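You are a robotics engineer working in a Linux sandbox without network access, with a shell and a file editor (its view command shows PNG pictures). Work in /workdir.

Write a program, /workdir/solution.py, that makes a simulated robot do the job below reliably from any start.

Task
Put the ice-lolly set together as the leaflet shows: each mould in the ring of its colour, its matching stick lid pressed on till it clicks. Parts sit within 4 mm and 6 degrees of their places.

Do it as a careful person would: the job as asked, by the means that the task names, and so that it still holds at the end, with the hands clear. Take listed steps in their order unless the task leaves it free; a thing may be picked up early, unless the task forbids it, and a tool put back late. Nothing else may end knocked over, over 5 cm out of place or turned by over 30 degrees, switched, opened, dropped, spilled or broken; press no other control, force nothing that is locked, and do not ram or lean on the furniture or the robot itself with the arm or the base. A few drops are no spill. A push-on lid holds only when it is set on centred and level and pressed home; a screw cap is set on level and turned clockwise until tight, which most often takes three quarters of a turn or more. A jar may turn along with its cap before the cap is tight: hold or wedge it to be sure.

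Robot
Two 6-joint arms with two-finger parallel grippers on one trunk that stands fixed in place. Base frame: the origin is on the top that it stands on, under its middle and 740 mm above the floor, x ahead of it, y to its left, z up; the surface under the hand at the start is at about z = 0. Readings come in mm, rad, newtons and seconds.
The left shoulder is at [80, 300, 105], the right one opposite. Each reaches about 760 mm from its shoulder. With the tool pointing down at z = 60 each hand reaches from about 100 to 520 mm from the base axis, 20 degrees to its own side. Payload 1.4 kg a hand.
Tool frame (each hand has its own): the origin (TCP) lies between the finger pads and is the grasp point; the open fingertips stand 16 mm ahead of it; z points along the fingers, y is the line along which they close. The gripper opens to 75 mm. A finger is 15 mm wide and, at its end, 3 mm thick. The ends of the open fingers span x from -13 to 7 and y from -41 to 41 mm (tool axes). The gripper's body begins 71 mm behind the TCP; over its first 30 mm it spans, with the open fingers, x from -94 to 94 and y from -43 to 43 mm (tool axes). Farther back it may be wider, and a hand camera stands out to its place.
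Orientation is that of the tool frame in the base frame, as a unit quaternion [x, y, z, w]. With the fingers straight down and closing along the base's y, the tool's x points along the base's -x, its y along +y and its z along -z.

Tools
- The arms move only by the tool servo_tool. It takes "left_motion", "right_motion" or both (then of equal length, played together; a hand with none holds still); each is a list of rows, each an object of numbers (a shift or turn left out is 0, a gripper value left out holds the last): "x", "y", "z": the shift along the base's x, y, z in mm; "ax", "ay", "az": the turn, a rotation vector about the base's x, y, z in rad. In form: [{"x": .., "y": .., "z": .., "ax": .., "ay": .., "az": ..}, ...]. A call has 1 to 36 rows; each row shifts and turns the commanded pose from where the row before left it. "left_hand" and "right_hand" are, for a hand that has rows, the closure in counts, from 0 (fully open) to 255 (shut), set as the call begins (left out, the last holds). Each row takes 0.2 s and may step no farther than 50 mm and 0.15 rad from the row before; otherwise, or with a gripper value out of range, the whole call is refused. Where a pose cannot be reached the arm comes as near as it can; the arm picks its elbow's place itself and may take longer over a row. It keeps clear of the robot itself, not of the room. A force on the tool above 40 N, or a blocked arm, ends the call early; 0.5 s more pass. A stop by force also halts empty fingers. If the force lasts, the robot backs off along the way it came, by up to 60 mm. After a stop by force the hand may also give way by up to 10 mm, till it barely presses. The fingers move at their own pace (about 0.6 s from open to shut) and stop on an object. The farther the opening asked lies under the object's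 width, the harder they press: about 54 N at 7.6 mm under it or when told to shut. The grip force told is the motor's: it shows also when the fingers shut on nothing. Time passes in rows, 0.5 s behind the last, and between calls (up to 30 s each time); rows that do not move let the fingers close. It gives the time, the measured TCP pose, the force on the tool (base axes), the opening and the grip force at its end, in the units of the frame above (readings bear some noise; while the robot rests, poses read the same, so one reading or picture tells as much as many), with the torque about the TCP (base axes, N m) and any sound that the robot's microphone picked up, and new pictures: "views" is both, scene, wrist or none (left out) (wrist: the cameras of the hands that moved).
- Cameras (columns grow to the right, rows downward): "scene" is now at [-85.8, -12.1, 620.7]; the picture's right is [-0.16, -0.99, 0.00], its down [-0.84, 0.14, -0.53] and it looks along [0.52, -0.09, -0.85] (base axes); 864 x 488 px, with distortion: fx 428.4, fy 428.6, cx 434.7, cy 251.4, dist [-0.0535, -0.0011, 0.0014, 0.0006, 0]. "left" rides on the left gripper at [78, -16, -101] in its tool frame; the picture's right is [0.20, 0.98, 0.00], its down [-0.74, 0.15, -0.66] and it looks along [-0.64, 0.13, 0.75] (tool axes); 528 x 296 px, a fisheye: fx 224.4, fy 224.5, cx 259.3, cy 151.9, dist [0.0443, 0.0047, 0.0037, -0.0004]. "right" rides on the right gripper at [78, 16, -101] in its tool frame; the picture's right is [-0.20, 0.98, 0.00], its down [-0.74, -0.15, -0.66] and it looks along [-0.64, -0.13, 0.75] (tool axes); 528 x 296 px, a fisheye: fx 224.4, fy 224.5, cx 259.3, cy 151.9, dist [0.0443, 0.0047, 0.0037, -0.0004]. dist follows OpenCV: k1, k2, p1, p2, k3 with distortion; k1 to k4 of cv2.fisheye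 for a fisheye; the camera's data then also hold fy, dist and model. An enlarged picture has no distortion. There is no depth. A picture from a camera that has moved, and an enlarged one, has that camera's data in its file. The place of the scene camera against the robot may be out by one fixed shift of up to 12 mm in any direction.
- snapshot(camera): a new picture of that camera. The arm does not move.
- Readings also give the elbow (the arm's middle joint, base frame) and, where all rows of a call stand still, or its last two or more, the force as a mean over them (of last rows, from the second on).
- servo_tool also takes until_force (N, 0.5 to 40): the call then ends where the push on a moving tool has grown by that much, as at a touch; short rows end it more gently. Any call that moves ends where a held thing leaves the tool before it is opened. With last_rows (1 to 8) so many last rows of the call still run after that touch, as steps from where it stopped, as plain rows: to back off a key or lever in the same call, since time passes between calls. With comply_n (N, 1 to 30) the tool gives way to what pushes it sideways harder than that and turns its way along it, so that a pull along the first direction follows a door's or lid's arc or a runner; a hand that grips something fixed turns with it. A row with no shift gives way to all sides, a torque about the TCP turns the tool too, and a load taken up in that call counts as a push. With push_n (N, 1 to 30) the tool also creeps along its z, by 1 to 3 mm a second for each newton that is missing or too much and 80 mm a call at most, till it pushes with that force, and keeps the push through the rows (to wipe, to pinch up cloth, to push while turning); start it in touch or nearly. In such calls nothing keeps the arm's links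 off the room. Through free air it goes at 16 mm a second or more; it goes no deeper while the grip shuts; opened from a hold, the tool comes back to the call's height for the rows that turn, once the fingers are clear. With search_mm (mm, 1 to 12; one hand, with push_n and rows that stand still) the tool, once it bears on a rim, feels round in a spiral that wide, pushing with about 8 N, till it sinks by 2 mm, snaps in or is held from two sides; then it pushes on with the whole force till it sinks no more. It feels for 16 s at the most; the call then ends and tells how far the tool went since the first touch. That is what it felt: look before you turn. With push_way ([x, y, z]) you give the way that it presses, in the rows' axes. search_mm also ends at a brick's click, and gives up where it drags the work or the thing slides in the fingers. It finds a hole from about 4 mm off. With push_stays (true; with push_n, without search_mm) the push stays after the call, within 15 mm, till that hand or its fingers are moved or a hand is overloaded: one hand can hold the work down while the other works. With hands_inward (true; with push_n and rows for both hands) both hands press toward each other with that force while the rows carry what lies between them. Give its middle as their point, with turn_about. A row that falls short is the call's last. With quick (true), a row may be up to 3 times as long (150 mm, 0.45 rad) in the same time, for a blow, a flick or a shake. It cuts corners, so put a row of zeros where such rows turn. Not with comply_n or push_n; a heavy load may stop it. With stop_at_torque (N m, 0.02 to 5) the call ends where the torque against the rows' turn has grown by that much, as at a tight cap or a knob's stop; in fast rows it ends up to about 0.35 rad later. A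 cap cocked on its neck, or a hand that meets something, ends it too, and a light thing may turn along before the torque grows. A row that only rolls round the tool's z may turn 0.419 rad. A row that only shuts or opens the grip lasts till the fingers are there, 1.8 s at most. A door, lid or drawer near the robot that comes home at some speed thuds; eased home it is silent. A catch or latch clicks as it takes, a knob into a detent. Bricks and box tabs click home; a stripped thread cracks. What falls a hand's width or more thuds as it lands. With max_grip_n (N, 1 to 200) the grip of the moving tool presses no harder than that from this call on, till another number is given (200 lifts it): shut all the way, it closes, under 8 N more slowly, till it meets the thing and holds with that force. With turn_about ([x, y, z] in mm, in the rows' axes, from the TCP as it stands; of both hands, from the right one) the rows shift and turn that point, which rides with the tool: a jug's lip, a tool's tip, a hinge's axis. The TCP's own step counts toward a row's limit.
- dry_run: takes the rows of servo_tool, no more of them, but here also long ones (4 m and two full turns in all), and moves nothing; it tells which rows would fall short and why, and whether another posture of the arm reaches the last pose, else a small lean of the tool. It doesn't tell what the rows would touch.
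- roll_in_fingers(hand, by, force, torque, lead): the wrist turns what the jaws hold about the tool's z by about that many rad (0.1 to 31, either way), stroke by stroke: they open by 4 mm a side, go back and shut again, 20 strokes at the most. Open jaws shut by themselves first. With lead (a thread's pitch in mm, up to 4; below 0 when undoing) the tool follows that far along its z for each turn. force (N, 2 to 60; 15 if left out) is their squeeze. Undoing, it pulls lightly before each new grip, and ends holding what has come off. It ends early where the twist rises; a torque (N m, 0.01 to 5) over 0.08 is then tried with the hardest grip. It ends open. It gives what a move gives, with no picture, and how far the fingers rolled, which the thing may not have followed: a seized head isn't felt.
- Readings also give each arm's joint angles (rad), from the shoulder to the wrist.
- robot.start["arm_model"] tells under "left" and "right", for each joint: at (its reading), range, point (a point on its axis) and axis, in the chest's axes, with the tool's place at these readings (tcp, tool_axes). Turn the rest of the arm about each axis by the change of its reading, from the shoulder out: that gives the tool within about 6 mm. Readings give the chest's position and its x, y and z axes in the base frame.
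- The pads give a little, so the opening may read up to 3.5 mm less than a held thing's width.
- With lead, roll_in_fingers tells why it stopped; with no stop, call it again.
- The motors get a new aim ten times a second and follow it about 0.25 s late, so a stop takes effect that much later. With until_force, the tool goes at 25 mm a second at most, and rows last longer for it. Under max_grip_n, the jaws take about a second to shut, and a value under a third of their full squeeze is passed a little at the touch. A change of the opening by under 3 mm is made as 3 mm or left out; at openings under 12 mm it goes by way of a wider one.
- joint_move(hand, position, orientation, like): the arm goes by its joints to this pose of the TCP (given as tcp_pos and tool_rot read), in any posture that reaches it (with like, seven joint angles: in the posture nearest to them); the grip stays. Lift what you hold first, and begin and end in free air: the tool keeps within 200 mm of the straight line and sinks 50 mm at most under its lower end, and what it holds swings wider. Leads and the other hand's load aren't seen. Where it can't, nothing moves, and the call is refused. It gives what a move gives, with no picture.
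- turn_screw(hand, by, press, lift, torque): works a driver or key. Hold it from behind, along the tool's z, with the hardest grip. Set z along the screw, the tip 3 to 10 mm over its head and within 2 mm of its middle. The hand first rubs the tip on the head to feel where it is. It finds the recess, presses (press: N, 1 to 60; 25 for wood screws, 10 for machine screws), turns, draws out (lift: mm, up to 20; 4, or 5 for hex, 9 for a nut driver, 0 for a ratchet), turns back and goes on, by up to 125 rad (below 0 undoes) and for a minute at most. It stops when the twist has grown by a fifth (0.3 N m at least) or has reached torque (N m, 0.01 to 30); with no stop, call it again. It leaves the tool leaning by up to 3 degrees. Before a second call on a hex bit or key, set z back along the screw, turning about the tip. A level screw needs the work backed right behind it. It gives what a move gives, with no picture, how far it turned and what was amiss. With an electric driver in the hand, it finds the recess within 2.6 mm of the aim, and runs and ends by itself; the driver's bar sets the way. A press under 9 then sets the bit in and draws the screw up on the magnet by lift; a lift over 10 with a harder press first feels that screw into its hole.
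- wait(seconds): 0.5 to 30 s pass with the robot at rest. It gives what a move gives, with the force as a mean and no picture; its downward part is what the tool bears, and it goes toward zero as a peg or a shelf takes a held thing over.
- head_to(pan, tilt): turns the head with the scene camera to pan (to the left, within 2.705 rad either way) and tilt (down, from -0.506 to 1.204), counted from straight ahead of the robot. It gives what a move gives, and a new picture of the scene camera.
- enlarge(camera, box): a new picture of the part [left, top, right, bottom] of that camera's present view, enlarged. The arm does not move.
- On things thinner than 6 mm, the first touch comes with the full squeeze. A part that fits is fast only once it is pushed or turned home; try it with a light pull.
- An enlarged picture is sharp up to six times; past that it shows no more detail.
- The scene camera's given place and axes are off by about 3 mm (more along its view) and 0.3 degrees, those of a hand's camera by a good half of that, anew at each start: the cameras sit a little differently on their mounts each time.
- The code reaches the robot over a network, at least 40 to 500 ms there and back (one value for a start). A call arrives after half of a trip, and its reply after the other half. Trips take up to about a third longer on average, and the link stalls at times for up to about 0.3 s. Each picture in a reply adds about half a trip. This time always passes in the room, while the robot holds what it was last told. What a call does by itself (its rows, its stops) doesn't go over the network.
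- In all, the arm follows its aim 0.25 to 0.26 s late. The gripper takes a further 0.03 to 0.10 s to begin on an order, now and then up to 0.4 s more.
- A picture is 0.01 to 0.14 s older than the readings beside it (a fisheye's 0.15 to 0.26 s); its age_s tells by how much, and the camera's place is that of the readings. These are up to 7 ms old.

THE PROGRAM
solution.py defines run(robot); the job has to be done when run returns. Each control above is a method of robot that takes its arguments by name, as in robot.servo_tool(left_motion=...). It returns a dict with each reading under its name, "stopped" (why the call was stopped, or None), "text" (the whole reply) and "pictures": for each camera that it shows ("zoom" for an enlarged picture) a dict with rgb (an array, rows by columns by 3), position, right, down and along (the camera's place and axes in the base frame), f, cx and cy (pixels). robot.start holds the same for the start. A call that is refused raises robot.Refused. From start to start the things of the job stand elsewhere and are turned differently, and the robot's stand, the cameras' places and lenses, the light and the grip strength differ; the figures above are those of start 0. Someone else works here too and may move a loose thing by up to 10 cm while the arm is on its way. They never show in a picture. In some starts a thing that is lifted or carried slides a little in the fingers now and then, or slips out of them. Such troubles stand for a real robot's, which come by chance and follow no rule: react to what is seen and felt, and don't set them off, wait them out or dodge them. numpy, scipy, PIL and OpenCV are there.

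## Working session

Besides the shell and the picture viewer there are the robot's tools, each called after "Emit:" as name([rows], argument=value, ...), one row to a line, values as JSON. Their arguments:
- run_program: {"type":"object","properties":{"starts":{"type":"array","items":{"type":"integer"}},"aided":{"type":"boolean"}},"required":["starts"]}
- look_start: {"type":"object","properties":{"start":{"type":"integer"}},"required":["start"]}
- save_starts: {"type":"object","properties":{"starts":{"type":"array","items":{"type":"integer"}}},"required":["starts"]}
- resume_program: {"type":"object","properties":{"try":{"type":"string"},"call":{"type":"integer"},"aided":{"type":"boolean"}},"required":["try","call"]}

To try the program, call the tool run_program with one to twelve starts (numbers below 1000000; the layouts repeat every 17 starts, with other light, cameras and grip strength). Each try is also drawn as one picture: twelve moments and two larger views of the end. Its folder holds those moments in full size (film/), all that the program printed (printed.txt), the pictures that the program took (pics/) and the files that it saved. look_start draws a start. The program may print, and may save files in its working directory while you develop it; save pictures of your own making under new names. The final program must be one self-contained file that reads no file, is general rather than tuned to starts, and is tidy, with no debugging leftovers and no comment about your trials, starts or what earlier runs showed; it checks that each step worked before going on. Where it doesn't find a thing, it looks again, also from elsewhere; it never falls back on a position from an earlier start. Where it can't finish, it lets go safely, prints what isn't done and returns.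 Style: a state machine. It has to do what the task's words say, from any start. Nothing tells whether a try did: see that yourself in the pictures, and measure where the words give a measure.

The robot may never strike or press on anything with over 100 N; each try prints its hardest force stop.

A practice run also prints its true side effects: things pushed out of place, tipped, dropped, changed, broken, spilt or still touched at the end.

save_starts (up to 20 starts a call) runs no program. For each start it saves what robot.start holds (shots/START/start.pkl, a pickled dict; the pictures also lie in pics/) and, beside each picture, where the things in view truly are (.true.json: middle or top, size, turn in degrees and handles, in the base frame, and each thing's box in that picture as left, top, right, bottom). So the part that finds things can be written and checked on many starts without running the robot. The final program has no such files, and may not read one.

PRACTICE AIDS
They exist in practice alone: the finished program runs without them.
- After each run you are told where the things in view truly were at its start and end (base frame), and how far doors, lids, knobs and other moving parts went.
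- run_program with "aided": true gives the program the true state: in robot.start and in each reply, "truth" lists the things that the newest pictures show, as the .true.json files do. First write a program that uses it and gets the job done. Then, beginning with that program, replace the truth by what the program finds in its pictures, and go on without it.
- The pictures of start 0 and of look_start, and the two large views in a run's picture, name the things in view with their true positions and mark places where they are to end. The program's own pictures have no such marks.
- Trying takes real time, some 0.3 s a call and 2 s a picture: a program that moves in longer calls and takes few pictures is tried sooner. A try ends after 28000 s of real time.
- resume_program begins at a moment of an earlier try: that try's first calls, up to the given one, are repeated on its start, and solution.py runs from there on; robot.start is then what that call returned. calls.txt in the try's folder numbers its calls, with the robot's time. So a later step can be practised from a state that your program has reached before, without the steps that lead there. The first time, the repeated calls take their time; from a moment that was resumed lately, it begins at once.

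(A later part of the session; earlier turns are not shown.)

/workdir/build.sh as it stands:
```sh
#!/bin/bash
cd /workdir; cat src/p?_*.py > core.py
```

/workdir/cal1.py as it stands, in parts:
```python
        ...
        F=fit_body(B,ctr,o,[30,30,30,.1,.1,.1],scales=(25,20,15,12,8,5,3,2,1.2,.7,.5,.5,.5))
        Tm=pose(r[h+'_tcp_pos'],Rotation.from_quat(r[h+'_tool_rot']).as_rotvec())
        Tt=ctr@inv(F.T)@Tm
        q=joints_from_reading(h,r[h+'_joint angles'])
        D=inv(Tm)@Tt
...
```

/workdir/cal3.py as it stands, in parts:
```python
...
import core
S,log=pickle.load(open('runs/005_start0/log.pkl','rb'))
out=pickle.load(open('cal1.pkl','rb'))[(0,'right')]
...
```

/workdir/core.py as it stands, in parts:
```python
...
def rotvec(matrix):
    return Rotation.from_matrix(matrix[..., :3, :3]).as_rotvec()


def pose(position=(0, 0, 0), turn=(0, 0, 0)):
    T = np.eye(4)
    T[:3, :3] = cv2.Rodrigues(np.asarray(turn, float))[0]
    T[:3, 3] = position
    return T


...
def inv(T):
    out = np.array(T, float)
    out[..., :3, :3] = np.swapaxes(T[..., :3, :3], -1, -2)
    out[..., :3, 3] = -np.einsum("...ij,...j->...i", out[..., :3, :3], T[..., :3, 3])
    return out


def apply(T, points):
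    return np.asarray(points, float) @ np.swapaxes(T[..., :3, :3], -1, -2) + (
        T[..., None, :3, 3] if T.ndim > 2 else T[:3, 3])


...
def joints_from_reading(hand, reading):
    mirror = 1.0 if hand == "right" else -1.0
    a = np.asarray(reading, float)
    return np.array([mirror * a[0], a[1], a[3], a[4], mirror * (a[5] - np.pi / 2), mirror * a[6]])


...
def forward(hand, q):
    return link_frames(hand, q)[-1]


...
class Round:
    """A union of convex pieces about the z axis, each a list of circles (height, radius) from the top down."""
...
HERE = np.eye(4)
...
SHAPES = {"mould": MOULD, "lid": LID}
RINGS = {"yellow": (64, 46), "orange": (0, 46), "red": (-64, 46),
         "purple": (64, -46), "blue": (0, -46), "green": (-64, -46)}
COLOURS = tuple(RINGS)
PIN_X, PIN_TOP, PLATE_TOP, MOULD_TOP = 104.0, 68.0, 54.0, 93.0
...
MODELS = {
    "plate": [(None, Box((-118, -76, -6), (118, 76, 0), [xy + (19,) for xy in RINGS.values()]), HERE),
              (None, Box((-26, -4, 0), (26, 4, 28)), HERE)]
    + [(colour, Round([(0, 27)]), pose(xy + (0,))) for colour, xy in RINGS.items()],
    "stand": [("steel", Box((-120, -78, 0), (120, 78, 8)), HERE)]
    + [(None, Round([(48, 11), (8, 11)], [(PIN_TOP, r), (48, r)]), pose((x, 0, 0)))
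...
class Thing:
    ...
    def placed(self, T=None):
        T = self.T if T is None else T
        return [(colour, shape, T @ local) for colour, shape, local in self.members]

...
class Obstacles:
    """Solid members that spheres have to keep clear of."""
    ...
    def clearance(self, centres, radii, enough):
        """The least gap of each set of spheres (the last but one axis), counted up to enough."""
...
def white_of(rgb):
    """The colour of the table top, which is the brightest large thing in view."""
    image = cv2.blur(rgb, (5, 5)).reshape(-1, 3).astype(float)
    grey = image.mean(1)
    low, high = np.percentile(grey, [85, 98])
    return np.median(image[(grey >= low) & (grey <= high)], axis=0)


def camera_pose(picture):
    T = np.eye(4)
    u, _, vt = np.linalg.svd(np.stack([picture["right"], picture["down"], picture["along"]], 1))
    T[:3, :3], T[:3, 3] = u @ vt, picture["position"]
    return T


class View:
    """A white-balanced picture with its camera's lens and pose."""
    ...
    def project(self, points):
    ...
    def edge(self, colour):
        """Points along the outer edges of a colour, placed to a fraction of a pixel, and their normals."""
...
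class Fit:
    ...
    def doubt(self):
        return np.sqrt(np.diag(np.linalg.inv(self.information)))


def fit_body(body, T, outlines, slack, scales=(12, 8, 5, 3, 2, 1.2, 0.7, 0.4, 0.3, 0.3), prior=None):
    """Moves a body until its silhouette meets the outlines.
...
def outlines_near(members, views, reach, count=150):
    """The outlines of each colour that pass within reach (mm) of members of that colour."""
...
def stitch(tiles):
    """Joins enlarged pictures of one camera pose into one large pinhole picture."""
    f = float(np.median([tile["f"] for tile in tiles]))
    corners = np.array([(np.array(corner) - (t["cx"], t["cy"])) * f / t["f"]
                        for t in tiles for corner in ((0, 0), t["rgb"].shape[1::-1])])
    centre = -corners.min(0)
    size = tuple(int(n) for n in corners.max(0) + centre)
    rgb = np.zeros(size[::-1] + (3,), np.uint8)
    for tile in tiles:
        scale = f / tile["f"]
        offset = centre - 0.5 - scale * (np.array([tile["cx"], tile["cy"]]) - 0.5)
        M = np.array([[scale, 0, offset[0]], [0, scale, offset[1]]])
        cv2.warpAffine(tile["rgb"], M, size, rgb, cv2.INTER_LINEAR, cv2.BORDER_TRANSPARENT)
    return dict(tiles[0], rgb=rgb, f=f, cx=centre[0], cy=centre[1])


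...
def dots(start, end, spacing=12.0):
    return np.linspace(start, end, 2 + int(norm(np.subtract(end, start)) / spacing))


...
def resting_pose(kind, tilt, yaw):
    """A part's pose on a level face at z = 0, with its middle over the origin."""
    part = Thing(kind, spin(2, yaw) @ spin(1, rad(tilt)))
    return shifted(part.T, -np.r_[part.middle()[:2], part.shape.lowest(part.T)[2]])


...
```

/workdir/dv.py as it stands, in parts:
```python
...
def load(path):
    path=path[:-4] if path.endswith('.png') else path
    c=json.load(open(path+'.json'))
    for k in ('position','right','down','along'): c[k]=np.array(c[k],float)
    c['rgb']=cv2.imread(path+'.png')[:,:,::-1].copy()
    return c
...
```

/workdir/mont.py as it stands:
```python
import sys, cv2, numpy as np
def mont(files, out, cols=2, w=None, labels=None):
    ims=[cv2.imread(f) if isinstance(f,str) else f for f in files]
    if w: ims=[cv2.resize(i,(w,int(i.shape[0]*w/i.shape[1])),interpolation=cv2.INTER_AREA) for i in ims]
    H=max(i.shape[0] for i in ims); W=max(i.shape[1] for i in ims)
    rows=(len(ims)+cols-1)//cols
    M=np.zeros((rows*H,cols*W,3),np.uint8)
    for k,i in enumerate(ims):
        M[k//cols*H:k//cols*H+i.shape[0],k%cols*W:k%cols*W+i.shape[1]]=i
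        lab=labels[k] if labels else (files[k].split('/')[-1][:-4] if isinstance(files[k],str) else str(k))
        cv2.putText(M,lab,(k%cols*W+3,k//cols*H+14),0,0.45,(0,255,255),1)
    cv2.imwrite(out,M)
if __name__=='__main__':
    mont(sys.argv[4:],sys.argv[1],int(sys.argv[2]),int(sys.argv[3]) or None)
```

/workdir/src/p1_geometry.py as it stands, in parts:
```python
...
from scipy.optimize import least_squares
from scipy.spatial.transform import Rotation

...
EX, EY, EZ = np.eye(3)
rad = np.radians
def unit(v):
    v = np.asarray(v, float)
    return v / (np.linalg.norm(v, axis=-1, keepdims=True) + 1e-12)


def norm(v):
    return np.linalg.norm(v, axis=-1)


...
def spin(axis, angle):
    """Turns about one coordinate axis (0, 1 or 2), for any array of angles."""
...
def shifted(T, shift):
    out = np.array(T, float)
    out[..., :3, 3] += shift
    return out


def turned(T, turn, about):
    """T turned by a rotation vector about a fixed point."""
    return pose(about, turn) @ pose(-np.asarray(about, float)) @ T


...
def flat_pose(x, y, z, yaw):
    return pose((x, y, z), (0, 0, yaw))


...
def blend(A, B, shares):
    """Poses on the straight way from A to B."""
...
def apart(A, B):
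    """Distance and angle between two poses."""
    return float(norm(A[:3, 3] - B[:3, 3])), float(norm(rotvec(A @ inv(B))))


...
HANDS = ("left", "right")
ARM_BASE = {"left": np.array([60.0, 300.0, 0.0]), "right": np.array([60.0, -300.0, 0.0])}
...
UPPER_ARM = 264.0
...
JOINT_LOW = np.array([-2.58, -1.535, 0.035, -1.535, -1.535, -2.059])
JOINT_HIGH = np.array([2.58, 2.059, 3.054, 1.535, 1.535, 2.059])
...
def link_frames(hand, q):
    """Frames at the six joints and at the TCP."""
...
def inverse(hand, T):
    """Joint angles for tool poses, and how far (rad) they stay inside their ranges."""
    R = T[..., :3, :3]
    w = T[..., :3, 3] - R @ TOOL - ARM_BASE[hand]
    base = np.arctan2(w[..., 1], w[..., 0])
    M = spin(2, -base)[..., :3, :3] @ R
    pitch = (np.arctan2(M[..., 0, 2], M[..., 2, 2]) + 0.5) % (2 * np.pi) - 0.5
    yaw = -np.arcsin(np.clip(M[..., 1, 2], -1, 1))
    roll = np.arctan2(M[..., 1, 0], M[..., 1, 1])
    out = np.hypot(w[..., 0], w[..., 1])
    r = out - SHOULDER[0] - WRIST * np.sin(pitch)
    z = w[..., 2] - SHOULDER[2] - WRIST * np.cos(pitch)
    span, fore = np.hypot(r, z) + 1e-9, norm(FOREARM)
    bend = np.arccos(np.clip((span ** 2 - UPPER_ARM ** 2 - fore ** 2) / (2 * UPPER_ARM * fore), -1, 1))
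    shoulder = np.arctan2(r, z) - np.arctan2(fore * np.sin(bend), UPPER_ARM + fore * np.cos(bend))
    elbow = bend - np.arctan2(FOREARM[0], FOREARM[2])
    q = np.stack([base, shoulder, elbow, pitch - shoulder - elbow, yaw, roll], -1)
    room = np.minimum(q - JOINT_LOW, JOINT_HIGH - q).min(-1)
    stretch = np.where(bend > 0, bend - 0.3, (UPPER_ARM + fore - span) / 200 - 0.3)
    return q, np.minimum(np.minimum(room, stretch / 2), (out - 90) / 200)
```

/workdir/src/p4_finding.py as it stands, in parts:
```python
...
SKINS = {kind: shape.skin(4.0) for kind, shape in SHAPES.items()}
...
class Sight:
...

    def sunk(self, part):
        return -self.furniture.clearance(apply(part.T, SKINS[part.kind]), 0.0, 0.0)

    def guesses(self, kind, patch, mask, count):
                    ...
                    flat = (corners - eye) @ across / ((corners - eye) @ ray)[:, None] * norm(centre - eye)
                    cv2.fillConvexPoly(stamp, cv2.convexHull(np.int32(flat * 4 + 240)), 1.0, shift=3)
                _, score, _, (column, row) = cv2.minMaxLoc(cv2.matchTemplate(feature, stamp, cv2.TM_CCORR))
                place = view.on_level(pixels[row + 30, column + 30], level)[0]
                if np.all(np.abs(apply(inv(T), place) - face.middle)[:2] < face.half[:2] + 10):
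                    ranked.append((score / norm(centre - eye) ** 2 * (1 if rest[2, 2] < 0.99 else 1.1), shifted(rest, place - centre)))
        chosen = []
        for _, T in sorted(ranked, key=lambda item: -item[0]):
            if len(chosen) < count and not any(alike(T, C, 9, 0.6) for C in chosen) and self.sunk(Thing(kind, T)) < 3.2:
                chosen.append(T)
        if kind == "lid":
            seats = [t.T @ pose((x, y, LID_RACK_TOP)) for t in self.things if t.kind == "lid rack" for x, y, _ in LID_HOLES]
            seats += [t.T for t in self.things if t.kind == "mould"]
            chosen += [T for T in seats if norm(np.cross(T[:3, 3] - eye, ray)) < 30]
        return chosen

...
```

```bash
cd /workdir && python3 - <<'E'
import pickle,numpy as np
from core import *
S,log=pickle.load(open('runs/005_start0/log.pkl','rb'))
h,r,cmd=log[3]
for k,v in r.items():
    if k not in('pictures','text'): print(k,repr(v))
p=r['pictures'][h]
print({k:(v if k!='rgb' else v.shape) for k,v in p.items()})
print(r['text'])
E=[]
for h,r,cmd in log:
    T=pose(r[h+'_tcp_pos'],Rotation.from_quat(r[h+'_tool_rot']).as_rotvec()); F=forward(h,joints_from_reading(h,r[h+'_joint angles']))
    M=inv(F)@camera_pose(r['pictures'][h])
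    E.append(np.r_[F[:3,3]-T[:3,3],np.degrees(rotvec(F@inv(T))),M[:3,3]])
E=np.array(E); print(E.mean(0).round(2),E.std(0).round(2))
E
```

```text
stopped None
time 21.1
left_tcp_pos [380.3, 297.2, 144.7]
left_tool_rot [-0.003, 1.0, -0.004, 0.005]
left_ft_force [0.2, 0.5, -0.3]
left_mean force [0.65, 0.16, 0.13]
left_torque [-0.02, -0.04, 0.02]
left_finger_gap 74.9
left_finger_force 0.1
left_joint angles [0.003, 0.356, 0.0, 1.325, 1.452, 1.562, 0.01]
left_elbow [172.2, 300.0, 352.9]
right_tcp_pos [287.1, -314.4, 199.6]
right_tool_rot [0.566, 0.788, 0.222, 0.095]
right_ft_force [0.0, 0.5, -0.7]
right_mean force [-0.25, 0.15, -0.93]
right_torque [-0.02, -0.01, 0.01]
right_finger_gap 74.9
right_finger_force 0.1
right_joint angles [-0.499, -0.326, 0.0, 1.904, 1.302, 1.155, 0.803]
right_elbow [3.0, -268.9, 355.0]
right joints allow a turn about the tool's z of [1.222, -3.142]
chest position [-0.0, 0.1, 105.1]
chest axes [[1.0, 0.0, 0.0], [0.0, 1.0, 0.0], [0.0, 0.0, 1.0]]
head pan, tilt [-0.161, 1.012]
{'position': array([ 233.8, -262.1,  304.5]), 'right': array([0.9019, 0.0671, 0.4268]), 'down': array([-0.1395, -0.8898,  0.4345]), 'along': array([ 0.4089, -0.4514, -0.7931]), 'f': 224.4, 'cx': 259.3, 'cy': 151.9, 'fy': 224.5, 'dist': array([ 0.0443,  0.0047,  0.0037, -0.0004]), 'model': 'fisheye', 'age_s': 0.166, 'rgb': (296, 528, 3)}
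time: 21.1
left_tcp_pos: [380.3, 297.2, 144.7]
left_tool_rot: [-0.003, 1.0, -0.004, 0.005]
left_ft_force: [0.2, 0.5, -0.3]
left_mean force: [0.65, 0.16, 0.13]
left_torque: [-0.02, -0.04, 0.02]
left_finger_gap: 74.9
left_finger_force: 0.1
left_joint angles: [0.003, 0.356, 0.0, 1.325, 1.452, 1.562, 0.01]
left_elbow: [172.2, 300.0, 352.9]
right_tcp_pos: [287.1, -314.4, 199.6]
right_tool_rot: [0.566, 0.788, 0.222, 0.095]
right_ft_force: [0.0, 0.5, -0.7]
right_mean force: [-0.25, 0.15, -0.93]
right_torque: [-0.02, -0.01, 0.01]
right_finger_gap: 74.9
right_finger_force: 0.1
right_joint angles: [-0.499, -0.326, 0.0, 1.904, 1.302, 1.155, 0.803]
right_elbow: [3.0, -268.9, 355.0]
right joints allow a turn about the tool's z of: [1.222, -3.142]
chest position: [-0.0, 0.1, 105.1]
chest axes: [[1.0, 0.0, 0.0], [0.0, 1.0, 0.0], [0.0, 0.0, 1.0]]
head pan, tilt: [-0.161, 1.012]
[ 0.0000e+00 -1.0000e-02  1.9000e-01 -2.0000e-02 -3.0000e-02  0.0000e+00
  7.7620e+01  6.0000e-02 -1.0111e+02] [ 0.22  0.21  0.22  0.06  0.06  0.07  0.28 15.98  0.52]
```

```bash
cd /workdir && python3 - <<'E'
import re
p='src/p4_finding.py'; s=open(p).read()
s=s.replace('''    def sunk(self, part):
        return -self.furniture.clearance(apply(part.T, SKINS[part.kind]), 0.0, 0.0)
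''','''    def unrest(self, part):
        """How far a part is sunk into the furniture or, if it lies on its side, how far its rim floats."""
        skin = SKINS[part.kind]
        gaps = self.furniture.clearance(apply(part.T, skin)[:, None], 0.0, 10.0)
        floating = gaps[np.hypot(skin[:, 0], skin[:, 1]) > 20].min() if abs(part.T[2, 2]) < 0.9 else 0.0
        return max(-gaps.min(), 0.6 * floating)
''').replace('self.sunk(','self.unrest(')
open(p,'w').write(s)
E
./build.sh && OMP_NUM_THREADS=1 python3 t_parts.py 2>&1 | cut -c1-260
```

```text
0 t=1.8,9.7 n=12 dz=[-0.4 -0.5 -0.3] | yellow lid [-3.  4.  7.] 14 UNSURE
1 t=1.7,8.7 n=12 dz=[-0.5 -1.1 -0.3] | yellow lid [ 0.  0. -1.] 1 UNSURE | purple lid [-0.  0. -1.] 0 UNSURE
2 t=1.6,7.1 n=12 dz=[ 0.5 -0.5  0.4] | red lid [ 10. -10.  -7.] -41 UNSURE | purple lid [ 1. -1. -1.] -0 UNSURE
3 t=1.6,7.8 n=12 dz=[ 0.2  0.1 -0.1]
4 t=1.6,9.3 n=12 dz=[ 0.5 -0.2 -0.5] | yellow lid [-14.  10.   6.] 41 UNSURE
5 t=1.5,8.3 n=12 dz=[-0.  -0.4 -0.6] | orange lid [-0. -0.  0.] 0 UNSURE
6 t=1.7,9.6 n=12 dz=[-1.4  0.9  0.1]
7 t=1.5,8.7 n=12 dz=[-0.8  0.1  0.5] | yellow lid [ 13. -11.  -5.] -41 UNSURE
8 t=1.7,8.6 n=12 dz=[-0.9  0.3 -0.9]
9 t=1.7,8.4 n=12 dz=[-0.3 -1.  -0.4] | yellow lid [-5.  6.  5.] 0 UNSURE | purple lid [ 1. -1. -1.] 1 UNSURE
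10 t=1.8,9.8 n=12 dz=[-1.  -0.9  0.3] | red mould [ 2.  1. -3.] 1 
11 t=1.7,8.3 n=12 dz=[-0.   0.6 -0.1]
12 t=1.8,7.6 n=12 dz=[-0.5 -0.4 -0.3]
13 t=1.8,8.7 n=12 dz=[-0.2 -0.2 -0.6] | yellow lid [-0. -1. -0.] 1 UNSURE
14 t=1.7,7.9 n=12 dz=[-0.4 -0.  -0.5]
15 t=1.8,9.8 n=12 dz=[-1.2 -1.3 -0.1]
16 t=1.8,9.3 n=12 dz=[-0.6 -1.1 -1.2] | red lid [ 1.  1. -1.] 1 UNSURE | purple lid [ 14. -13.  -8.] -42 UNSURE
```

```bash
cd /workdir && python3 - <<'E'
p='src/p1_geometry.py'; s=open(p).read()
s=s.replace('''    """Joint angles for tool poses, and how far (rad) they stay inside their ranges."""''','''    """Joint angles for tool poses, and how far (about rad) the arm is from being stretched or folded."""''')
s=s.replace('''    room = np.minimum(q - JOINT_LOW, JOINT_HIGH - q).min(-1)
''','').replace('return q, np.minimum(np.minimum(room, stretch / 2), (out - 90) / 200)','return q, np.minimum(stretch / 2, (out - 90) / 200)')
s=s.replace('from scipy.spatial.transform','from scipy.sparse.csgraph import dijkstra\nfrom scipy.spatial.transform')
open(p,'w').write(s)
E
cat > src/p5_arm.py <<'E'


# ---------------------------------------------------------------------------
# An arm. Its joint readings are off by some degrees, so it is calibrated from
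# its own camera's pictures. Joint vectors are readings; poses are true ones.
# ---------------------------------------------------------------------------

class Trouble(Exception):
    """A step did not go as planned."""


OPEN = 75.0

# Slices of a finger: place along the tool's z, reach along its -x, thickness.
FINGER = ((14.5, 9, 3), (7, 13, 4.4), (0, 17, 5.5), (-10, 25, 8), (-20, 33, 11), (-31, 43, 16), (-45, 58, 23),
          (-64, 94, 29))

# Spheres round the links: frame, centre, radius.
LINKS = ([(1, (0, 0, z), 52) for z in (140, 200, 264)] + [(2, (-60, 0, z), 50) for z in (60, 125, 190, 245)]
         + [(3, (0, 0, 60), 45)])
UPPER_LINK = Round([(UPPER_ARM, 48), (0, 48)])
PEDESTAL = Round([(12, 75), (0, 75)], [(145, 50), (12, 50)])

# Expected errors of the six joints, of the base (shift, turn) and of the camera's mount (shift, turn).
ERROR_SPREAD = np.repeat([0.045, 0.045, 7.0, 0.005, 1.5, 0.003], 3)


def gripper_spheres(hand):
    """Spheres round the shut gripper: x, y, z, radius and the side to which each moves as it opens."""
    y = 18 if hand == "right" else -18
    return np.array([(x, side * thick / 2, z, thick / 2, side) for z, back, thick in FINGER
                     for x in np.linspace(thick / 2 - back, 7 - thick / 2, 4) for side in (-1, 1)]
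                    + [(x, y, -89, 17, 0) for x in (-80, -55, -30, -5) for y in (-33, 0, 33)]
                    + [(-44, 0, z, 36, 0) for z in (-115, -145, -175)]
                    + [(x, y * x / 86, -122, 15, 0) for x in (5, 30, 55)] + [(86, y, -113, 24, 0)])


class Arm:
    def __init__(self, robot, hand):
        self.robot, self.hand = robot, hand
        self.read(robot.start)
        self.target, self.lead, self.aim = self.q, np.zeros(6), forward(hand, self.q)
        self.lens = robot.start["pictures"][hand]
        self.white = white_of(self.lens["rgb"])
        self.mount = inv(self.aim) @ camera_pose(self.lens)
        self.gripper = gripper_spheres(hand)
        self.opening = OPEN
        self.error, self.marks = np.zeros(18), []

    def read(self, reply):
        self.q = joints_from_reading(self.hand, reply[f"{self.hand}_joint angles"])
        self.gap = reply[f"{self.hand}_finger_gap"]
        self.force = np.array(reply[f"{self.hand}_ft_force"])

    def base(self):
        return shifted(turned(HERE, self.error[9:12], ARM_BASE[self.hand]), self.error[6:9])

    def tool(self, q=None):
        return self.base() @ forward(self.hand, (self.q if q is None else q) + self.error[:6])

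    def mount_fix(self):
        return shifted(turned(HERE, self.error[15:], self.mount[:3, 3]), self.error[12:15])

    def camera(self, q=None):
        return self.tool(q) @ self.mount_fix() @ self.mount

    def solve(self, T):
        """Joint readings for tool poses, and how far (rad) they stay inside their ranges."""
        q, room = inverse(self.hand, inv(self.base()) @ T)
        q = q - self.error[:6]
        return q, np.minimum(room, np.minimum(q - JOINT_LOW, JOINT_HIGH - q).min(-1))

    def gripper_points(self, opening):
        return self.gripper[:, :3] + np.multiply.outer(opening, self.gripper[:, 4] / 2)[..., None] * EY

    def spheres(self, q, opening):
        """Centres and radii of the spheres round the links and the gripper, and the frames of the links."""
        frames = [self.base() @ frame for frame in link_frames(self.hand, q + self.error[:6])]
        links = np.stack([frames[k][..., :3, :] @ (*centre, 1) for k, centre, _ in LINKS], -2)
        centres = np.concatenate([links, apply(frames[-1], self.gripper_points(opening))], -2)
        return centres, np.r_[[radius for _, _, radius in LINKS], self.gripper[:, 3]], frames

    def members(self):
        """The arm as an obstacle to the other one."""
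        centres, radii, _ = self.spheres(self.q, OPEN)
        blocks = [*zip(centres[:len(LINKS)], radii), *((apply(self.tool(), (0, 0, z)), 100) for z in (-130, -60))]
        return [(None, Round([(r, r), (-r, r)]), pose(centre)) for centre, r in blocks]

    # Moving

    def run(self, path, **options):
        """Plays a list of joint vectors, one a row, and tells why it stopped early, if it did."""
        for first in range(0, len(path), 36):
            rows = []
            for T in forward(self.hand, np.array(path[first:first + 36]) + self.lead):
                step = np.r_[T[:3, 3] - self.aim[:3, 3], rotvec(T @ inv(self.aim))]
                rows.append(dict(zip(("x", "y", "z", "ax", "ay", "az"), step.tolist())))
                self.aim = T
            self.reply = self.robot.servo_tool(**{f"{self.hand}_motion": rows}, **options)
            self.read(self.reply)
            stop = self.reply["stopped"] or "out of reach" in self.reply["text"] and "out of reach"
            if stop:
                self.target, self.lead, self.aim = self.q, np.zeros(6), forward(self.hand, self.q)
                return stop
        self.target = path[-1]
        return None

    def move(self, path, **options):
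        stop = self.run(path, **options)
        if stop:
            raise Trouble(f"the {self.hand} arm was stopped: {stop}")

    def sweep(self, corners):
        """Moves along straight lines between joint vectors, slowing down at each."""
        path, start, self.lead = [], self.target + self.lead, np.zeros(6)
        for end in corners:
            fine = forward(self.hand, np.linspace(start, end, 31))
            effort = np.maximum(norm(np.diff(fine[:, :3, 3], axis=0)) / 44, norm(rotvec(fine[1:] @ inv(fine[:-1]))) / 0.135)
            effort = np.r_[0, np.cumsum(np.maximum(effort, np.abs(end - start).max() / 30 / 0.15) + 1e-9)]
            t = np.linspace(0, 1, 2 + int(1.55 * effort[-1]))[1:]
            shares = np.interp(t - np.sin(2 * np.pi * t) / (4 * np.pi), effort / effort[-1], np.linspace(0, 1, 31))
            path += list(start + shares[:, None] * (end - start))
            start = end
        self.move(path + [path[-1]] * 2)

    def straight(self, poses, step):
        """Joint vectors along straight lines through tool poses, step mm apart."""
        path, start = [], self.tool(self.target)
        for end in poses:
            distance, angle = apart(start, end)
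            count = 1 + int(max(distance / step, angle / 0.05))
            q, room = self.solve(blend(start, end, np.arange(1, count + 1) / count))
            if room.min() < -0.01:
                raise Trouble(f"the {self.hand} arm cannot reach that far")
            path, start = path + list(q), end
        return path

    def glide(self, *poses, step=12.0):
        path = self.straight(poses, step)
        self.move(path + [path[-1]])

    def settle(self, tolerance=1.0):
        """Leads the command past the target until the soft joints have arrived."""
        for _ in range(3):
            distance, angle = apart(self.tool(), self.tool(self.target))
            if distance < tolerance and angle < 0.015 * tolerance:
                break
            self.lead = np.clip(self.lead + 0.8 * (self.target - self.q), -0.06, 0.06)
            self.move([self.target] * 2)

    def set_fingers(self, opening, force=200):
        self.opening = min(opening, OPEN)
        counts = int(round(255 * (1 - self.opening / OPEN)))
        self.move([self.target] * (7 if force < 200 else 4), max_grip_n=force, **{f"{self.hand}_hand": counts})

    # Looking

    def view_of(self, picture):
        return View(picture, self.white, self.tool() @ self.mount_fix() @ inv(forward(self.hand, self.q)) @ camera_pose(picture))

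    def look(self):
        return self.view_of(self.robot.snapshot(camera=self.hand)["pictures"][self.hand])

    def look_closely(self, points):
        """An enlarged view of the part of the picture that holds the points."""
        lens = View(self.lens, self.white, self.camera())
        pixels = lens.project(points)
        half = np.clip(np.ptp(pixels, axis=0).max() / 2 + 8, 44, 130)
        middle = np.clip((pixels.min(0) + pixels.max(0)) / 2, half, lens.size - half)
        box = [int(n) for n in np.r_[middle - half, middle + half]]
        return self.view_of(self.robot.enlarge(camera=self.hand, box=box)["pictures"]["zoom"])

    def learn(self, view, things, doubt):
        """Calibrates on the coloured things in a view, and tells how far (mm) they were from where expected."""
        members = [member for thing in things if thing.sure for member in thing.placed() if member[0] in COLOURS]
        eye, expected = pose(view.T[:3, 3]), view.T
        scales = [scale for scale in (45, 35, 25, 18, 12, 8, 5, 3, 2, 1.5, 1, 1) if scale < 1.2 * doubt]
        fit = fit_body([(colour, shape, inv(eye) @ T) for colour, shape, T in members], eye,
                       outlines_near(members, [view], 1.5 * doubt), doubt * np.repeat([0.4, 0.002], 3), scales)
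        view.T = eye @ inv(fit.T) @ expected
        to_tool, misses = inv(self.tool() @ self.mount_fix()) @ expected @ inv(view.T), []
        for colour, shape, T in members:
            outlines = outlines_near([(colour, shape, T)], [view], 5)
            fit = fit_body([(colour, shape, HERE)], T, outlines, (4, 4, 4, 1e-3, 1e-3, 1e-3), (3, 2, 1, 0.7, 0.5))
            if fit.count >= 20 and fit.share > 0.5 and norm(fit.doubt()[:3]) < 3:
                middle = shape.height.mean() * EZ
                self.marks.append((self.q, apply(to_tool @ fit.T, middle), apply(T, middle)))
                misses.append(norm(apply(expected @ inv(view.T) @ fit.T, middle) - apply(T, middle)))
        if misses:
            self.calibrate()
        view.T = self.camera()
        return float(np.median(misses)) if len(misses) >= 3 else np.inf

    def calibrate(self):
        q, seen, known = (np.array(column) for column in zip(*self.marks))
        sight = seen - self.mount[:3, 3]
        ray, depth_noise = unit(sight), 1.0 + 0.015 * norm(sight)

        def misfit(error):
            self.error = error
            miss = apply(inv(self.tool(q) @ self.mount_fix()), known[:, None])[:, 0] - seen
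            along = np.sum(miss * ray, 1)
            return np.r_[((miss - along[:, None] * ray) / 1.2).ravel(), along / depth_noise, error / ERROR_SPREAD / 1.5]

        self.error = least_squares(misfit, self.error, x_scale=ERROR_SPREAD, loss="soft_l1", max_nfev=25).x
E
cat > src/p6_planning.py <<'E'


# ---------------------------------------------------------------------------
# Planning ways through free space
# ---------------------------------------------------------------------------

RANDOM = np.random.default_rng(0)
NOTHING = np.zeros((0, 3))
PARK = {"left": np.array([0.0, -0.7, 1.9, -0.6, 0.0, 0.0]), "right": np.array([0.0, -0.7, 1.9, -0.6, 0.0, 0.0])}


class Space:
    """What one arm has to keep clear of."""

    def __init__(self, arm, members):
        self.arm, self.members = arm, members
        self.obstacles = Obstacles(members + [(None, PEDESTAL, pose(base)) for base in ARM_BASE.values()])

    def plus(self, members):
        return Space(self.arm, self.members + members)

    def gaps(self, q, opening, enough):
        """The least gap round the arm at each joint vector."""
        centres, radii, frames = self.arm.spheres(q, opening)
        own = UPPER_LINK.distance(apply(inv(frames[1]), centres[:, len(LINKS):])) - radii[len(LINKS):]
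        return np.minimum(self.obstacles.clearance(centres, radii, enough), own.min(-1))

    def load_gaps(self, q, load, enough):
        """The least gap round the points that the hand carries."""
        if len(load) == 0:
            return np.full(len(q), float(enough))
        frames = self.arm.spheres(q, 0.0)[2]
        points = apply(frames[-1], load)
        own = UPPER_LINK.distance(apply(inv(frames[1]), points))
        return np.minimum(self.obstacles.clearance(points, 0.0, enough), own.min(-1))

    def travel(self, goal, load=NOTHING, margin=25.0):
        """Corners of a way to a joint vector. Near both ends it may be as tight as the ends are."""
        arm = self.arm
        ends = np.array([arm.target, goal])
        probes = np.array([(0, 0, 0), (90, 0, -110), (-90, 0, -70)])

        def gaps(q):
            return np.minimum(self.gaps(q, arm.opening, margin), self.load_gaps(q, load, margin))

        end_gaps, end_points = gaps(ends), apply(arm.tool(ends), probes)

        def free(q):
            away = norm(apply(arm.tool(q), probes)[:, None] - end_points).min(-1)
            needed = np.minimum(margin, (np.minimum(end_gaps, 0.8 * end_gaps) + 0.15 * away).min(-1)) - 0.5
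            return (gaps(q) >= needed) & (arm.solve(arm.tool(q))[1] > min(0.0, arm.solve(arm.tool(ends))[1].min()) - 1e-6)

        nodes = np.vstack([ends] + [np.maximum(ends - (0, lift, 0, 0, 0, 0), JOINT_LOW + 0.05) for lift in (0.12, 0.28, 0.5)])
        for spread in (0.0, 0.2, 0.35, 0.6):
            if spread:
                shares = RANDOM.uniform(0, 1, (60, 1)) ** 2
                extra = np.vstack([ends[0] + shares * (ends[1] - ends[0]), ends[1] + shares * (ends[0] - ends[1])])
                extra = np.clip(extra + RANDOM.normal(0, spread, extra.shape) - (0, spread, 0, 0, 0, 0),
                                JOINT_LOW + 0.05, JOINT_HIGH - 0.05)
                nodes = np.vstack([nodes[:8], extra[free(extra)][:40]])
            lengths = norm((nodes[:, None] - nodes) * (400, 450, 350, 220, 170, 100)) + 20
            checked = set()
            for _ in range(120):
                before = dijkstra(lengths, indices=1, return_predecessors=True)[1]
                if before[0] < 0:
                    break
                way = [0]
                while way[-1] != 1:
                    way.append(before[way[-1]])
                for a, b in zip(way, way[1:]):
                    if (a, b) not in checked and not free(np.linspace(nodes[a], nodes[b], 3 + int(lengths[a, b] / 14))).all():
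                        lengths[a, b] = lengths[b, a] = 0
                        break
                    checked.add((a, b))
                else:
                    return nodes[way[1:]]
        raise Trouble(f"the {arm.hand} arm finds no free way")

    def lookouts(self, points, margin):
        """Free postures and which of the points the hand's camera sees from each, near the middle of its picture."""
        arm = self.arm
        q = RANDOM.uniform((-1.4, -0.8, 0.8, -0.3, -1.1, -1.9), (1.4, 1.2, 2.5, 1.45, 1.1, 1.9), (30000, 6))
        cameras = arm.camera(q)
        x, y, z = np.moveaxis(apply(inv(cameras), points), -1, 0)
        seen = (np.abs(x) < 0.9 * z) & (np.abs(y) < 0.5 * z) & (z > 130) & (z < 330)
        keep = np.flatnonzero(seen.any(1) & (cameras[:, 2, 2] < -0.55))
        keep = keep[np.argsort(-seen[keep].sum(1), kind="stable")[:800]]
        keep = keep[(self.gaps(q[keep], OPEN, margin) >= margin) & (arm.solve(arm.tool(q[keep]))[1] > 0.05)]
        q, seen, cameras = q[keep], seen[keep], cameras[keep]
        rows, columns = np.nonzero(seen)
        toward = unit(cameras[rows, :3, 3] - points[columns])
        line = points[columns, None] + toward[:, None] * np.arange(20, 130, 5.0)[:, None]
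        local = apply(inv(arm.tool(q[rows])), line[:, :1])[:, 0] - arm.mount[:3, 3]
        behind_fingers = (local[:, 0] < -0.55 * local[:, 2]) & (np.abs(local[:, 1] + arm.mount[1, 3] * local[:, 2] / 110) > 0.2 * local[:, 2])
        seen[rows, columns] = (self.obstacles.clearance(line, 0.0, 3.0) >= 3) & ~behind_fingers
        return q, seen


# ---------------------------------------------------------------------------
# Planning how to take a part and how to put it down
# ---------------------------------------------------------------------------

# Where a part may be held: height along its axis, width, and how much less sure that hold is.
HOLDS = {"mould": ((-7, 42, 0.0), (-36, 36, 0.3)),
         "lid": ((16, 16, 0.0), (22, 16, 0.0), (28, 16, 0.2), (0, 43, 1.5), (-28, 8, 0.5)),
         "plate": ((20, 8, 0.0), (23, 8, 0.2))}
SPARE_OPENING = 14.0
SIDES = spin(2, np.arange(24) * np.pi / 12)


class Grips:
    """Tool poses in a part's frame, with the part's width there and the risk of each."""

    def __init__(self, poses, widths, risks):
        self.poses, self.widths, self.risks = np.array(poses), np.array(widths, float), np.array(risks, float)
        self.lean = np.arctan2(-self.poses[:, 2, 0], -self.poses[:, 2, 2])


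def all_grips(arm, kind):
    """The grips at which the gripper touches the part only with its pads. A lean above 0 has the camera low."""
    part = Thing(kind, HERE)
    flips, depths = ((0.0,), (0, 5, 9)) if part.shape else ((0.0, np.pi), (0,))
    leans = rad(np.arange(-157.5, 160, 7.5 if kind != "mould" else 15) - (7.5 if kind == "mould" else 0))
    rows = [(spin(2, flip) @ pose(height * EZ) @ spin(1, np.pi - lean) @ pose(-depth * EZ), width, risk + (depth / 13) ** 2)
            for (height, width, risk), flip, depth, lean in product(HOLDS[kind], flips, depths, leans)]
    poses, widths, risks = (np.array(column) for column in zip(*rows))
    body = Obstacles(part.placed())
    gaps = [body.clearance(apply(poses, arm.gripper_points(widths + spare)), arm.gripper[:, 3], 5.0) for spare in (4, SPARE_OPENING)]
    keep = np.minimum(*gaps) > 1.6
    return Grips(poses[keep], widths[keep], risks[keep])


def seating_risks(kind, grips):
    """How much each grip adds to the risk of seating the part."""
    risks = ((grips.lean - rad(30)) / rad(55 if kind == "lid" else 80)) ** 2
    return np.where((grips.widths == 16) | (kind != "lid"), risks, np.inf)


class Stance:
    """A tool pose on a part, with the corners of the ways out of it for the empty and the loaded hand."""

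    def __init__(self, arm, part_T, tool, width, empty, loaded):
        self.arm, self.part_T, self.tool, self.width, self.empty, self.loaded = arm, part_T, tool, width, empty, loaded
        self.opening = width + SPARE_OPENING


class Place:
    """A part at one pose, with the risk of every grip from every side for one arm."""

    def __init__(self, space, part, T, grips, wanted=True):
        self.space, self.part, self.T, self.grips, self.stances = space, part, T, grips, {}
        arm = space.arm
        self.tools = T @ (SIDES if part.shape else SIDES[:1]) @ grips.poses[:, None]
        self.risks = np.full(self.tools.shape[:2], np.inf)
        low = apply(self.tools, arm.gripper[[-1, -8, -10, -17, -19], :3])[..., 2].min(-1)
        grip, side = np.nonzero((low > 18) & np.reshape(wanted, (-1, 1)))
        q, room = arm.solve(self.tools[grip, side])
        grip, side, q, room = (column[room > 0.03] for column in (grip, side, q, room))
        if len(q):
            gap = space.gaps(q, grips.widths[grip] + SPARE_OPENING, 15.0)
            self.risks[grip, side] = np.where(gap > 0.5, (3.5 / (gap + 1.0001)) ** 2 + (0.07 / room) ** 2, np.inf)

    def stance(self, grip):
        """The best side for a grip if it has ways out; if not, that side is struck off."""
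        side = self.risks[grip].argmin()
        if (grip, side) not in self.stances:
            tool, width = self.tools[grip, side], self.grips.widths[grip]
            empty = way_out(self.space.plus(self.part.placed(self.T)), tool, width + SPARE_OPENING, NOTHING, False)
            upright = self.T[2, 2] > 0.93
            loaded = empty and way_out(self.space, tool, width, apply(inv(tool) @ self.T, self.part.skin()), upright)
            self.stances[grip, side] = loaded and Stance(self.space.arm, self.T, tool, width, empty, loaded)
        if not self.stances[grip, side]:
            self.risks[grip, side] = np.inf
        return self.stances[grip, side]


def way_out(space, tool, opening, load, upright):
    """Shifts of the tool that lead into free space and are nowhere much tighter than the start."""
    back = -tool[:3, 2]
    level = [np.array([np.cos(a), np.sin(a), 0]) for a in np.arctan2(back[1], back[0]) + np.array([0, 1, -1, 2, -2, 3, -3, 4]) * np.pi / 4]
    if upright:
        ways = [[height * EZ] for height in (34, 50, 66, 82, 98)]
    elif len(load):
        ways = [[30 * EZ], [8 * EZ, 8 * EZ + 40 * back], [55 * EZ], [16 * EZ]]
        ways += [[3 * EZ, 3 * EZ + d * way, 18 * EZ + d * way] for d in (25, 55, 90) for way in level]
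    else:
        ways = [[d * unit(back + up * EZ)] for d in (55, 75, 40) for up in (0, 1, 100)]
        ways += [[d * back, d * back + 35 * EZ] for d in (20, 45)]
        ways += [[d * way, d * way + 25 * back] for d in (30, 60) for way in level]
    for way in ways:
        shifts = np.vstack([dots(a, b, 7.0) for a, b in zip([0 * EZ] + way, way)])
        q, room = space.arm.solve(shifted(np.tile(tool, (len(shifts), 1, 1)), shifts))
        if room.min() > 0.02:
            gaps = space.gaps(q, opening, 15.0)
            if gaps.min() > min(0.7 * gaps[0], 4.0) and gaps[-1] >= (8 if len(load) else 14):
                gaps = space.load_gaps(q, load, 8.0)
                if (upright or gaps.min() > min(gaps[0], 0.0) - 0.7) and gaps[-1] >= 8:
                    return way
    return None


class Move:
    """One carry of a part: where it is taken and where it is put."""

    def __init__(self, risk, take, put):
        self.risk, self.take, self.put = risk, take, put


def best_move(starts, ends, extra, limit):
    """The least risky carry between two places, each given for both arms."""
    for _ in range(60):
        totals = [start.risks.min(1) + end.risks.min(1) + start.grips.risks + extra(start.grips) for start, end in zip(starts, ends)]
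        k = int(np.argmin([total.min() for total in totals]))
        grip = totals[k].argmin()
        if not totals[k][grip] < limit:
            break
        take = starts[k].stance(grip)
        put = take and ends[k].stance(grip)
        if put:
            return Move(totals[k][grip], take, put)
    return None


def free_spots(part, things, keep_off, count):
    """Poses at which a part can be laid down on the table or a board, well clear of everything."""
    members = [member for thing in things if thing is not part for member in thing.placed()] + keep_off
    members += [(None, PEDESTAL, pose(base)) for base in ARM_BASE.values()]
    faces = [thing.placed()[0] for thing in things if thing.kind in ("table", "mould rack", "lid rack")]
    table_and_boards = [shape for _, shape, _ in faces]
    others = Obstacles([member for member in members if member[1] not in table_and_boards])
    rests = {"mould": [resting_pose("mould", 0, 0), resting_pose("mould", 86.3, 0)], "plate": [pose(6 * EZ)],
             "lid": [resting_pose("lid", 71, 0), resting_pose("lid", 112.4, 0)]}[part.kind]
    skin, spots = part.skin(14.0), []
    for x, y, yaw in RANDOM.uniform((130, -640, 0), (560, 520, 2 * np.pi), (40 * count, 3)):
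        T = flat_pose(x, y, 0, yaw) @ rests[RANDOM.integers(len(rests))]
        outline = apply(T, skin) * (1, 1, 0)
        over = [np.max(np.abs(apply(inv(F), outline) - face.middle)[:, :2] - face.half[:2], 1) for _, face, F in faces]
        if all(edge.max() < -10 or edge.min() > 10 for edge in over):
            T = shifted(T, max(face.high[2] for (_, face, _), edge in zip(faces, over) if edge.max() < 0) * EZ) if over[0].max() < 0 else None
            if T is not None and others.clearance(apply(T, skin), 0.0, 25.0) >= (25 if part.shape else 12):
                spots.append(T)
                if len(spots) == count:
                    break
    return spots
E
./build.sh; cat > t_park.py <<'E'
from sv import *
class R: pass
def fake(s):
    r=R(); r.start=pickle.load(open(f'shots/{s}/start.pkl','rb')); return r
if __name__=='__main__':
  r=fake(0); C,th=pickle.load(open('v/world0.pkl','rb')); eye=C[:3,3]; print(eye)
  for h in HANDS:
    a=Arm(r,h)
    P=np.array([(x,y,20) for x in range(130,720,25) for y in range(-760,540,25)],float)
    d=unit(P-eye)
    res=[]
    for b in (-1.2,-.9,-.6,-.3,0,.3,.6,.9,1.2):
      for sh in (-1.3,-1,-.7,-.4,0,.3):
        for el in (.3,.7,1.1,1.5,1.9,2.3):
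          for wr in (-1.2,-.6,0):
            q=np.array([b,sh,el,wr,0,0.]); 
            if a.solve(a.tool(q))[1]<.03 or norm(a.solve(a.tool(q))[0]-q)>1e-3: continue
            c,rr,_=a.spheres(q,75.)
            if c[:,1].min()<-520 or abs(c[:,1]).min()<120: continue
            v=c-eye; t=d@v.T; off=np.sqrt(np.maximum((v*v).sum(1)-t*t,0))
            res.append((((off<rr)&(t>0)).any(1).mean(),b,sh,el,wr,c[:,0].min(),c[:,0].max(),c[:,2].max()))
    res.sort(); print(h); print(np.array(res[:6])); print([x for x in res if x[1:5]==(0,-.7,1.9,-.6)]); print(np.array([x for x in res if x[1]==0][:4]))
E
OMP_NUM_THREADS=1 python3 t_park.py
```

```text
[-82.5   -8.4  621.33]
left
[[  0.    -0.6   -0.7    1.9   -0.6  -63.86 281.14 641.4 ]
 [  0.    -0.3   -0.7    1.9   -0.6  -83.37 302.01 641.4 ]
 [  0.     0.    -0.7    1.9   -0.6  -90.07 301.26 641.4 ]
 [  0.     0.    -0.7    1.9    0.   -90.07 371.95 548.69]
 [  0.     0.    -0.7    2.3   -1.2  -90.07 325.88 580.31]
 [  0.     0.3   -0.7    1.9   -0.6  -83.37 302.01 641.4 ]]
[(np.float64(0.0), 0, -0.7, 1.9, -0.6, np.float64(-90.07346943075044), np.float64(301.25965652170373), np.float64(641.4043968479909))]
[[  0.     0.    -0.7    1.9   -0.6  -90.07 301.26 641.4 ]
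 [  0.     0.    -0.7    1.9    0.   -90.07 371.95 548.69]
 [  0.     0.    -0.7    2.3   -1.2  -90.07 325.88 580.31]
 [  0.     0.    -0.7    2.3   -0.6  -90.07 397.73 484.97]]
right
[[  0.03   0.3   -0.4    1.5   -1.2  -19.11 269.6  771.33]
 [  0.03   0.3   -0.4    1.5   -0.6  -19.11 333.21 718.97]
 [  0.03   0.3   -0.4    1.5    0.   -19.11 413.4  624.47]
 [  0.03   0.6   -0.4    1.5   -1.2   -8.34 235.51 771.33]
 [  0.03   0.    -0.4    1.5   -1.2  -22.81 284.97 771.33]
 [  0.03   0.    -0.4    1.5   -0.6  -22.81 343.44 718.97]]
[(np.float64(0.03766025641025641), 0, -0.7, 1.9, -0.6, np.float64(-90.07346943075044), np.float64(301.25965652170373), np.float64(641.4043968479909))]
[[  0.03   0.    -0.4    1.5   -1.2  -22.81 284.97 771.33]
 [  0.03   0.    -0.4    1.5   -0.6  -22.81 343.44 718.97]
 [  0.03   0.    -0.4    1.5    0.   -22.81 417.86 624.47]
 [  0.04   0.    -0.7    1.9   -0.6  -90.07 301.26 641.4 ]]
```

```bash
cd /workdir && cat >> src/p6_planning.py <<'E'


GOOD_RISK, REGRIP_RISK, WORST_RISK = 2.5, 1.2, 14.0


class Planner:
    """Chooses the next carry of a part, given everything on the table."""

    def __init__(self, arms, things):
        self.arms, self.things = arms, things
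        self.grips = {(arm, kind): all_grips(arm, kind) for arm in arms for kind in HOLDS}

    def space(self, arm, without=None):
        members = [member for thing in self.things if thing is not without for member in thing.placed()]
        return Space(arm, members + [member for other in self.arms if other is not arm for member in other.members()])

    def places(self, part, T, also=(), wanted=(True, True)):
        return [Place(self.space(arm, part).plus(list(also)), part, T, self.grips[arm, part.kind], some)
                for arm, some in zip(self.arms, wanted)]

    def to_seat(self, part, seat):
        """The carry to the seat or, if that is much safer, to a spot from which the seat is easily reached."""
        starts, ends = self.places(part, part.T), self.places(part, seat)
        direct = best_move(starts, ends, lambda grips: seating_risks(part.kind, grips), WORST_RISK)
        if direct and direct.risk < GOOD_RISK:
            return direct
        return self.aside(part, starts, ends, [], direct.risk - REGRIP_RISK if direct else WORST_RISK) or direct

    def aside(self, part, starts, ends, keep_off, limit):
        """The carry to a free spot for which the risk of this and the following carry is least."""
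        wanted = [np.isfinite(np.minimum(a.risks.min(1), b.risks.min(1))) for a, b in zip(starts, ends)]
        best = None
        if all(np.isinf(start.risks).all() for start in starts):
            return None
        for count, T in enumerate(free_spots(part, self.things, keep_off, 200)):
            if best and (limit < GOOD_RISK or count > 70):
                break
            spots = self.places(part, T, keep_off, wanted)
            second = best_move(spots, ends, lambda grips: seating_risks(part.kind, grips), limit)
            first = second and best_move(starts, spots, lambda grips: 0.0, limit - second.risk)
            if first:
                best, limit = first, first.risk + second.risk
        return best
E
./build.sh; cat > t_plan.py <<'E'
from t_park import *
import time
from multiprocessing import Pool
ORDER=[('plate',None)]+[(k,c) for k in('mould','lid') for c in COLOURS]
def one(s):
    r=fake(s); C,th=pickle.load(open(f'v/world{s}.pkl','rb')); th.append(Thing('mast',pose((7,0,0))))
    for t in th:
        if not t.shape: t.members=MODELS[t.kind]
        else: t.shape=SHAPES[t.kind]; t.members=[(t.colour,t.shape,HERE)]
    arms=[Arm(r,h) for h in HANDS]
    for a in arms: a.q=a.target=PARK[a.hand]
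    P=Planner(arms,th); stand=[t for t in th if t.kind=='stand'][0]; out=f'{s}:'; t00=time.time()
    for k,c in ORDER:
        part=[t for t in th if t.kind==k and t.colour==c][0]
        seat=stand.T@pose((0,0,PLATE_TOP) if k=='plate' else (*RINGS[c],MOULD_TOP))
        for n in range(3):
            t0=time.time(); m=P.to_seat(part,seat); dt=time.time()-t0
            if not m: out+=f' [{part.name} NONE]'; break
            a=m.take.arm; direct=m.put.part_T is seat
            G=inv(part.T)@m.take.tool; lean=np.degrees(np.arctan2(np.hypot(G[0,2],G[1,2]),-G[2,2]))*np.sign(-G[2,0])
            tr=''
            try:
                a.opening=m.take.opening; a.target=PARK[a.hand]
                w1=P.space(a).travel(a.solve(shifted(m.take.tool,m.take.empty[-1]))[0])
                a.opening=m.take.width; a.target=a.solve(shifted(m.take.tool,m.take.loaded[-1]))[0]
                w2=P.space(a,part).travel(a.solve(shifted(m.put.tool,m.put.loaded[-1]))[0],apply(inv(G),part.skin()))
            except Trouble: tr=' NOWAY'
            if m.risk>1.5 or not direct or tr or k=='plate': out+=f' [{(c or " ")[0]}{k[0]} {a.hand[0]} a{lean:.0f} w{m.take.width:.0f} r{m.risk:.1f}{"" if direct else " via%d"%np.degrees(np.arccos(m.put.part_T[2,2]))}{tr}]'
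            part.T=m.put.part_T
            if direct: break
        part.T=seat
    return out+f' {time.time()-t00:.0f}s'
if __name__=='__main__':
    ss=[int(a) for a in sys.argv[1:]] or range(17)
    with Pool(2) as Q:
        for o in Q.imap(one,ss): print(o,flush=True)
E
time OMP_NUM_THREADS=1 timeout 560 python3 t_plan.py 0 1 2 3
```

```text
0: [ p r a23 w8 r0.2] [yl r a158 w8 r3.3 via112] [yl l a83 w16 r2.0] [ol r a30 w16 r0.4 NOWAY] [rl r a-67 w8 r1.6 via71] [bl r a-97 w8 r0.7 via112] [bl r a68 w16 r1.7] 8s
1: [ p r a30 w8 r0.2] [yl r a135 w43 r2.1 via112] [yl r a75 w16 r1.8] [ol r a-82 w8 r1.9 via71] [pl r a-150 w8 r0.7 via112] [pl r a75 w16 r1.9] [bl l a-67 w8 r1.7 via71] [gl r a-30 w16 r2.5] 19s
2: [ p r a0 w8 r0.5] [ol r a-75 w8 r1.7 via71] [red lid NONE] [pl r a120 w8 r0.9 via112] [pl r a68 w16 r1.7] [bl r a68 w16 r1.7] 6s
3: [ p r a22 w8 r0.3 NOWAY] [yl r a-75 w8 r1.7 via71] [rl r a38 w16 r0.4 NOWAY] [pl r a30 w16 r0.4 NOWAY] [bl l a-67 w8 r1.8 via71] [gl r a38 w16 r0.4 NOWAY] 6s
real	0m21.806s
user	0m39.119s
sys	0m1.097s
```

```bash
cd /workdir && sed -i 's/except Trouble: tr=.*/except Trouble:\n                tr=" NOWAY"; sp=P.space(a,part); L=apply(inv(G),part.skin()); E=np.array([a.target,a.solve(shifted(m.put.tool,m.put.loaded[-1]))[0]]); tr+=str((a.opening,sp.gaps(E,a.opening,25).round(),sp.load_gaps(E,L,25).round(),E.round(2).tolist(),m.take.loaded,m.put.loaded))/' t_plan.py && OMP_NUM_THREADS=1 timeout 560 python3 t_plan.py 3
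```

```text
3: [ p r a22 w8 r0.3 NOWAY(np.float64(8.0), array([25., 25.]), array([14., 14.]), [[-0.11, -0.5, 2.41, 1.28, -0.39, -1.69], [0.86, 0.49, 1.27, 1.18, 0.34, 1.03]], [array([ 0.,  0., 34.])], [array([ 0.,  0., 34.])])] [yl r a-82 w8 r0.7 via112] [yl r a68 w16 r1.6] [ol r a30 w16 r0.4 NOWAY(np.float64(16.0), array([25., 25.]), array([10., 14.]), [[0.3, -0.18, 2.03, 0.78, 0.11, 0.19], [0.74, 0.14, 1.47, 1.01, -0.06, -0.1]], [array([ 0.,  0., 34.])], [array([ 0.,  0., 66.])])] [rl r a38 w16 r0.4 NOWAY(np.float64(16.0), array([25., 25.]), array([11., 14.]), [[-0.22, -0.11, 2.02, 0.59, 0.14, 0.18], [0.64, 0.17, 1.49, 0.83, 0.03, 0.04]], [array([ 0.,  0., 34.])], [array([ 0.,  0., 66.])])] [pl r a30 w16 r0.4 NOWAY(np.float64(16.0), array([25., 25.]), array([10., 14.]), [[-0.39, -0.24, 2.06, 0.9, -0.33, -0.63], [0.99, 0.35, 1.21, 1.07, -0.06, -0.11]], [array([ 0.,  0., 34.])], [array([ 0.,  0., 66.])])] [bl l a-67 w8 r1.7 via71] 7s
```

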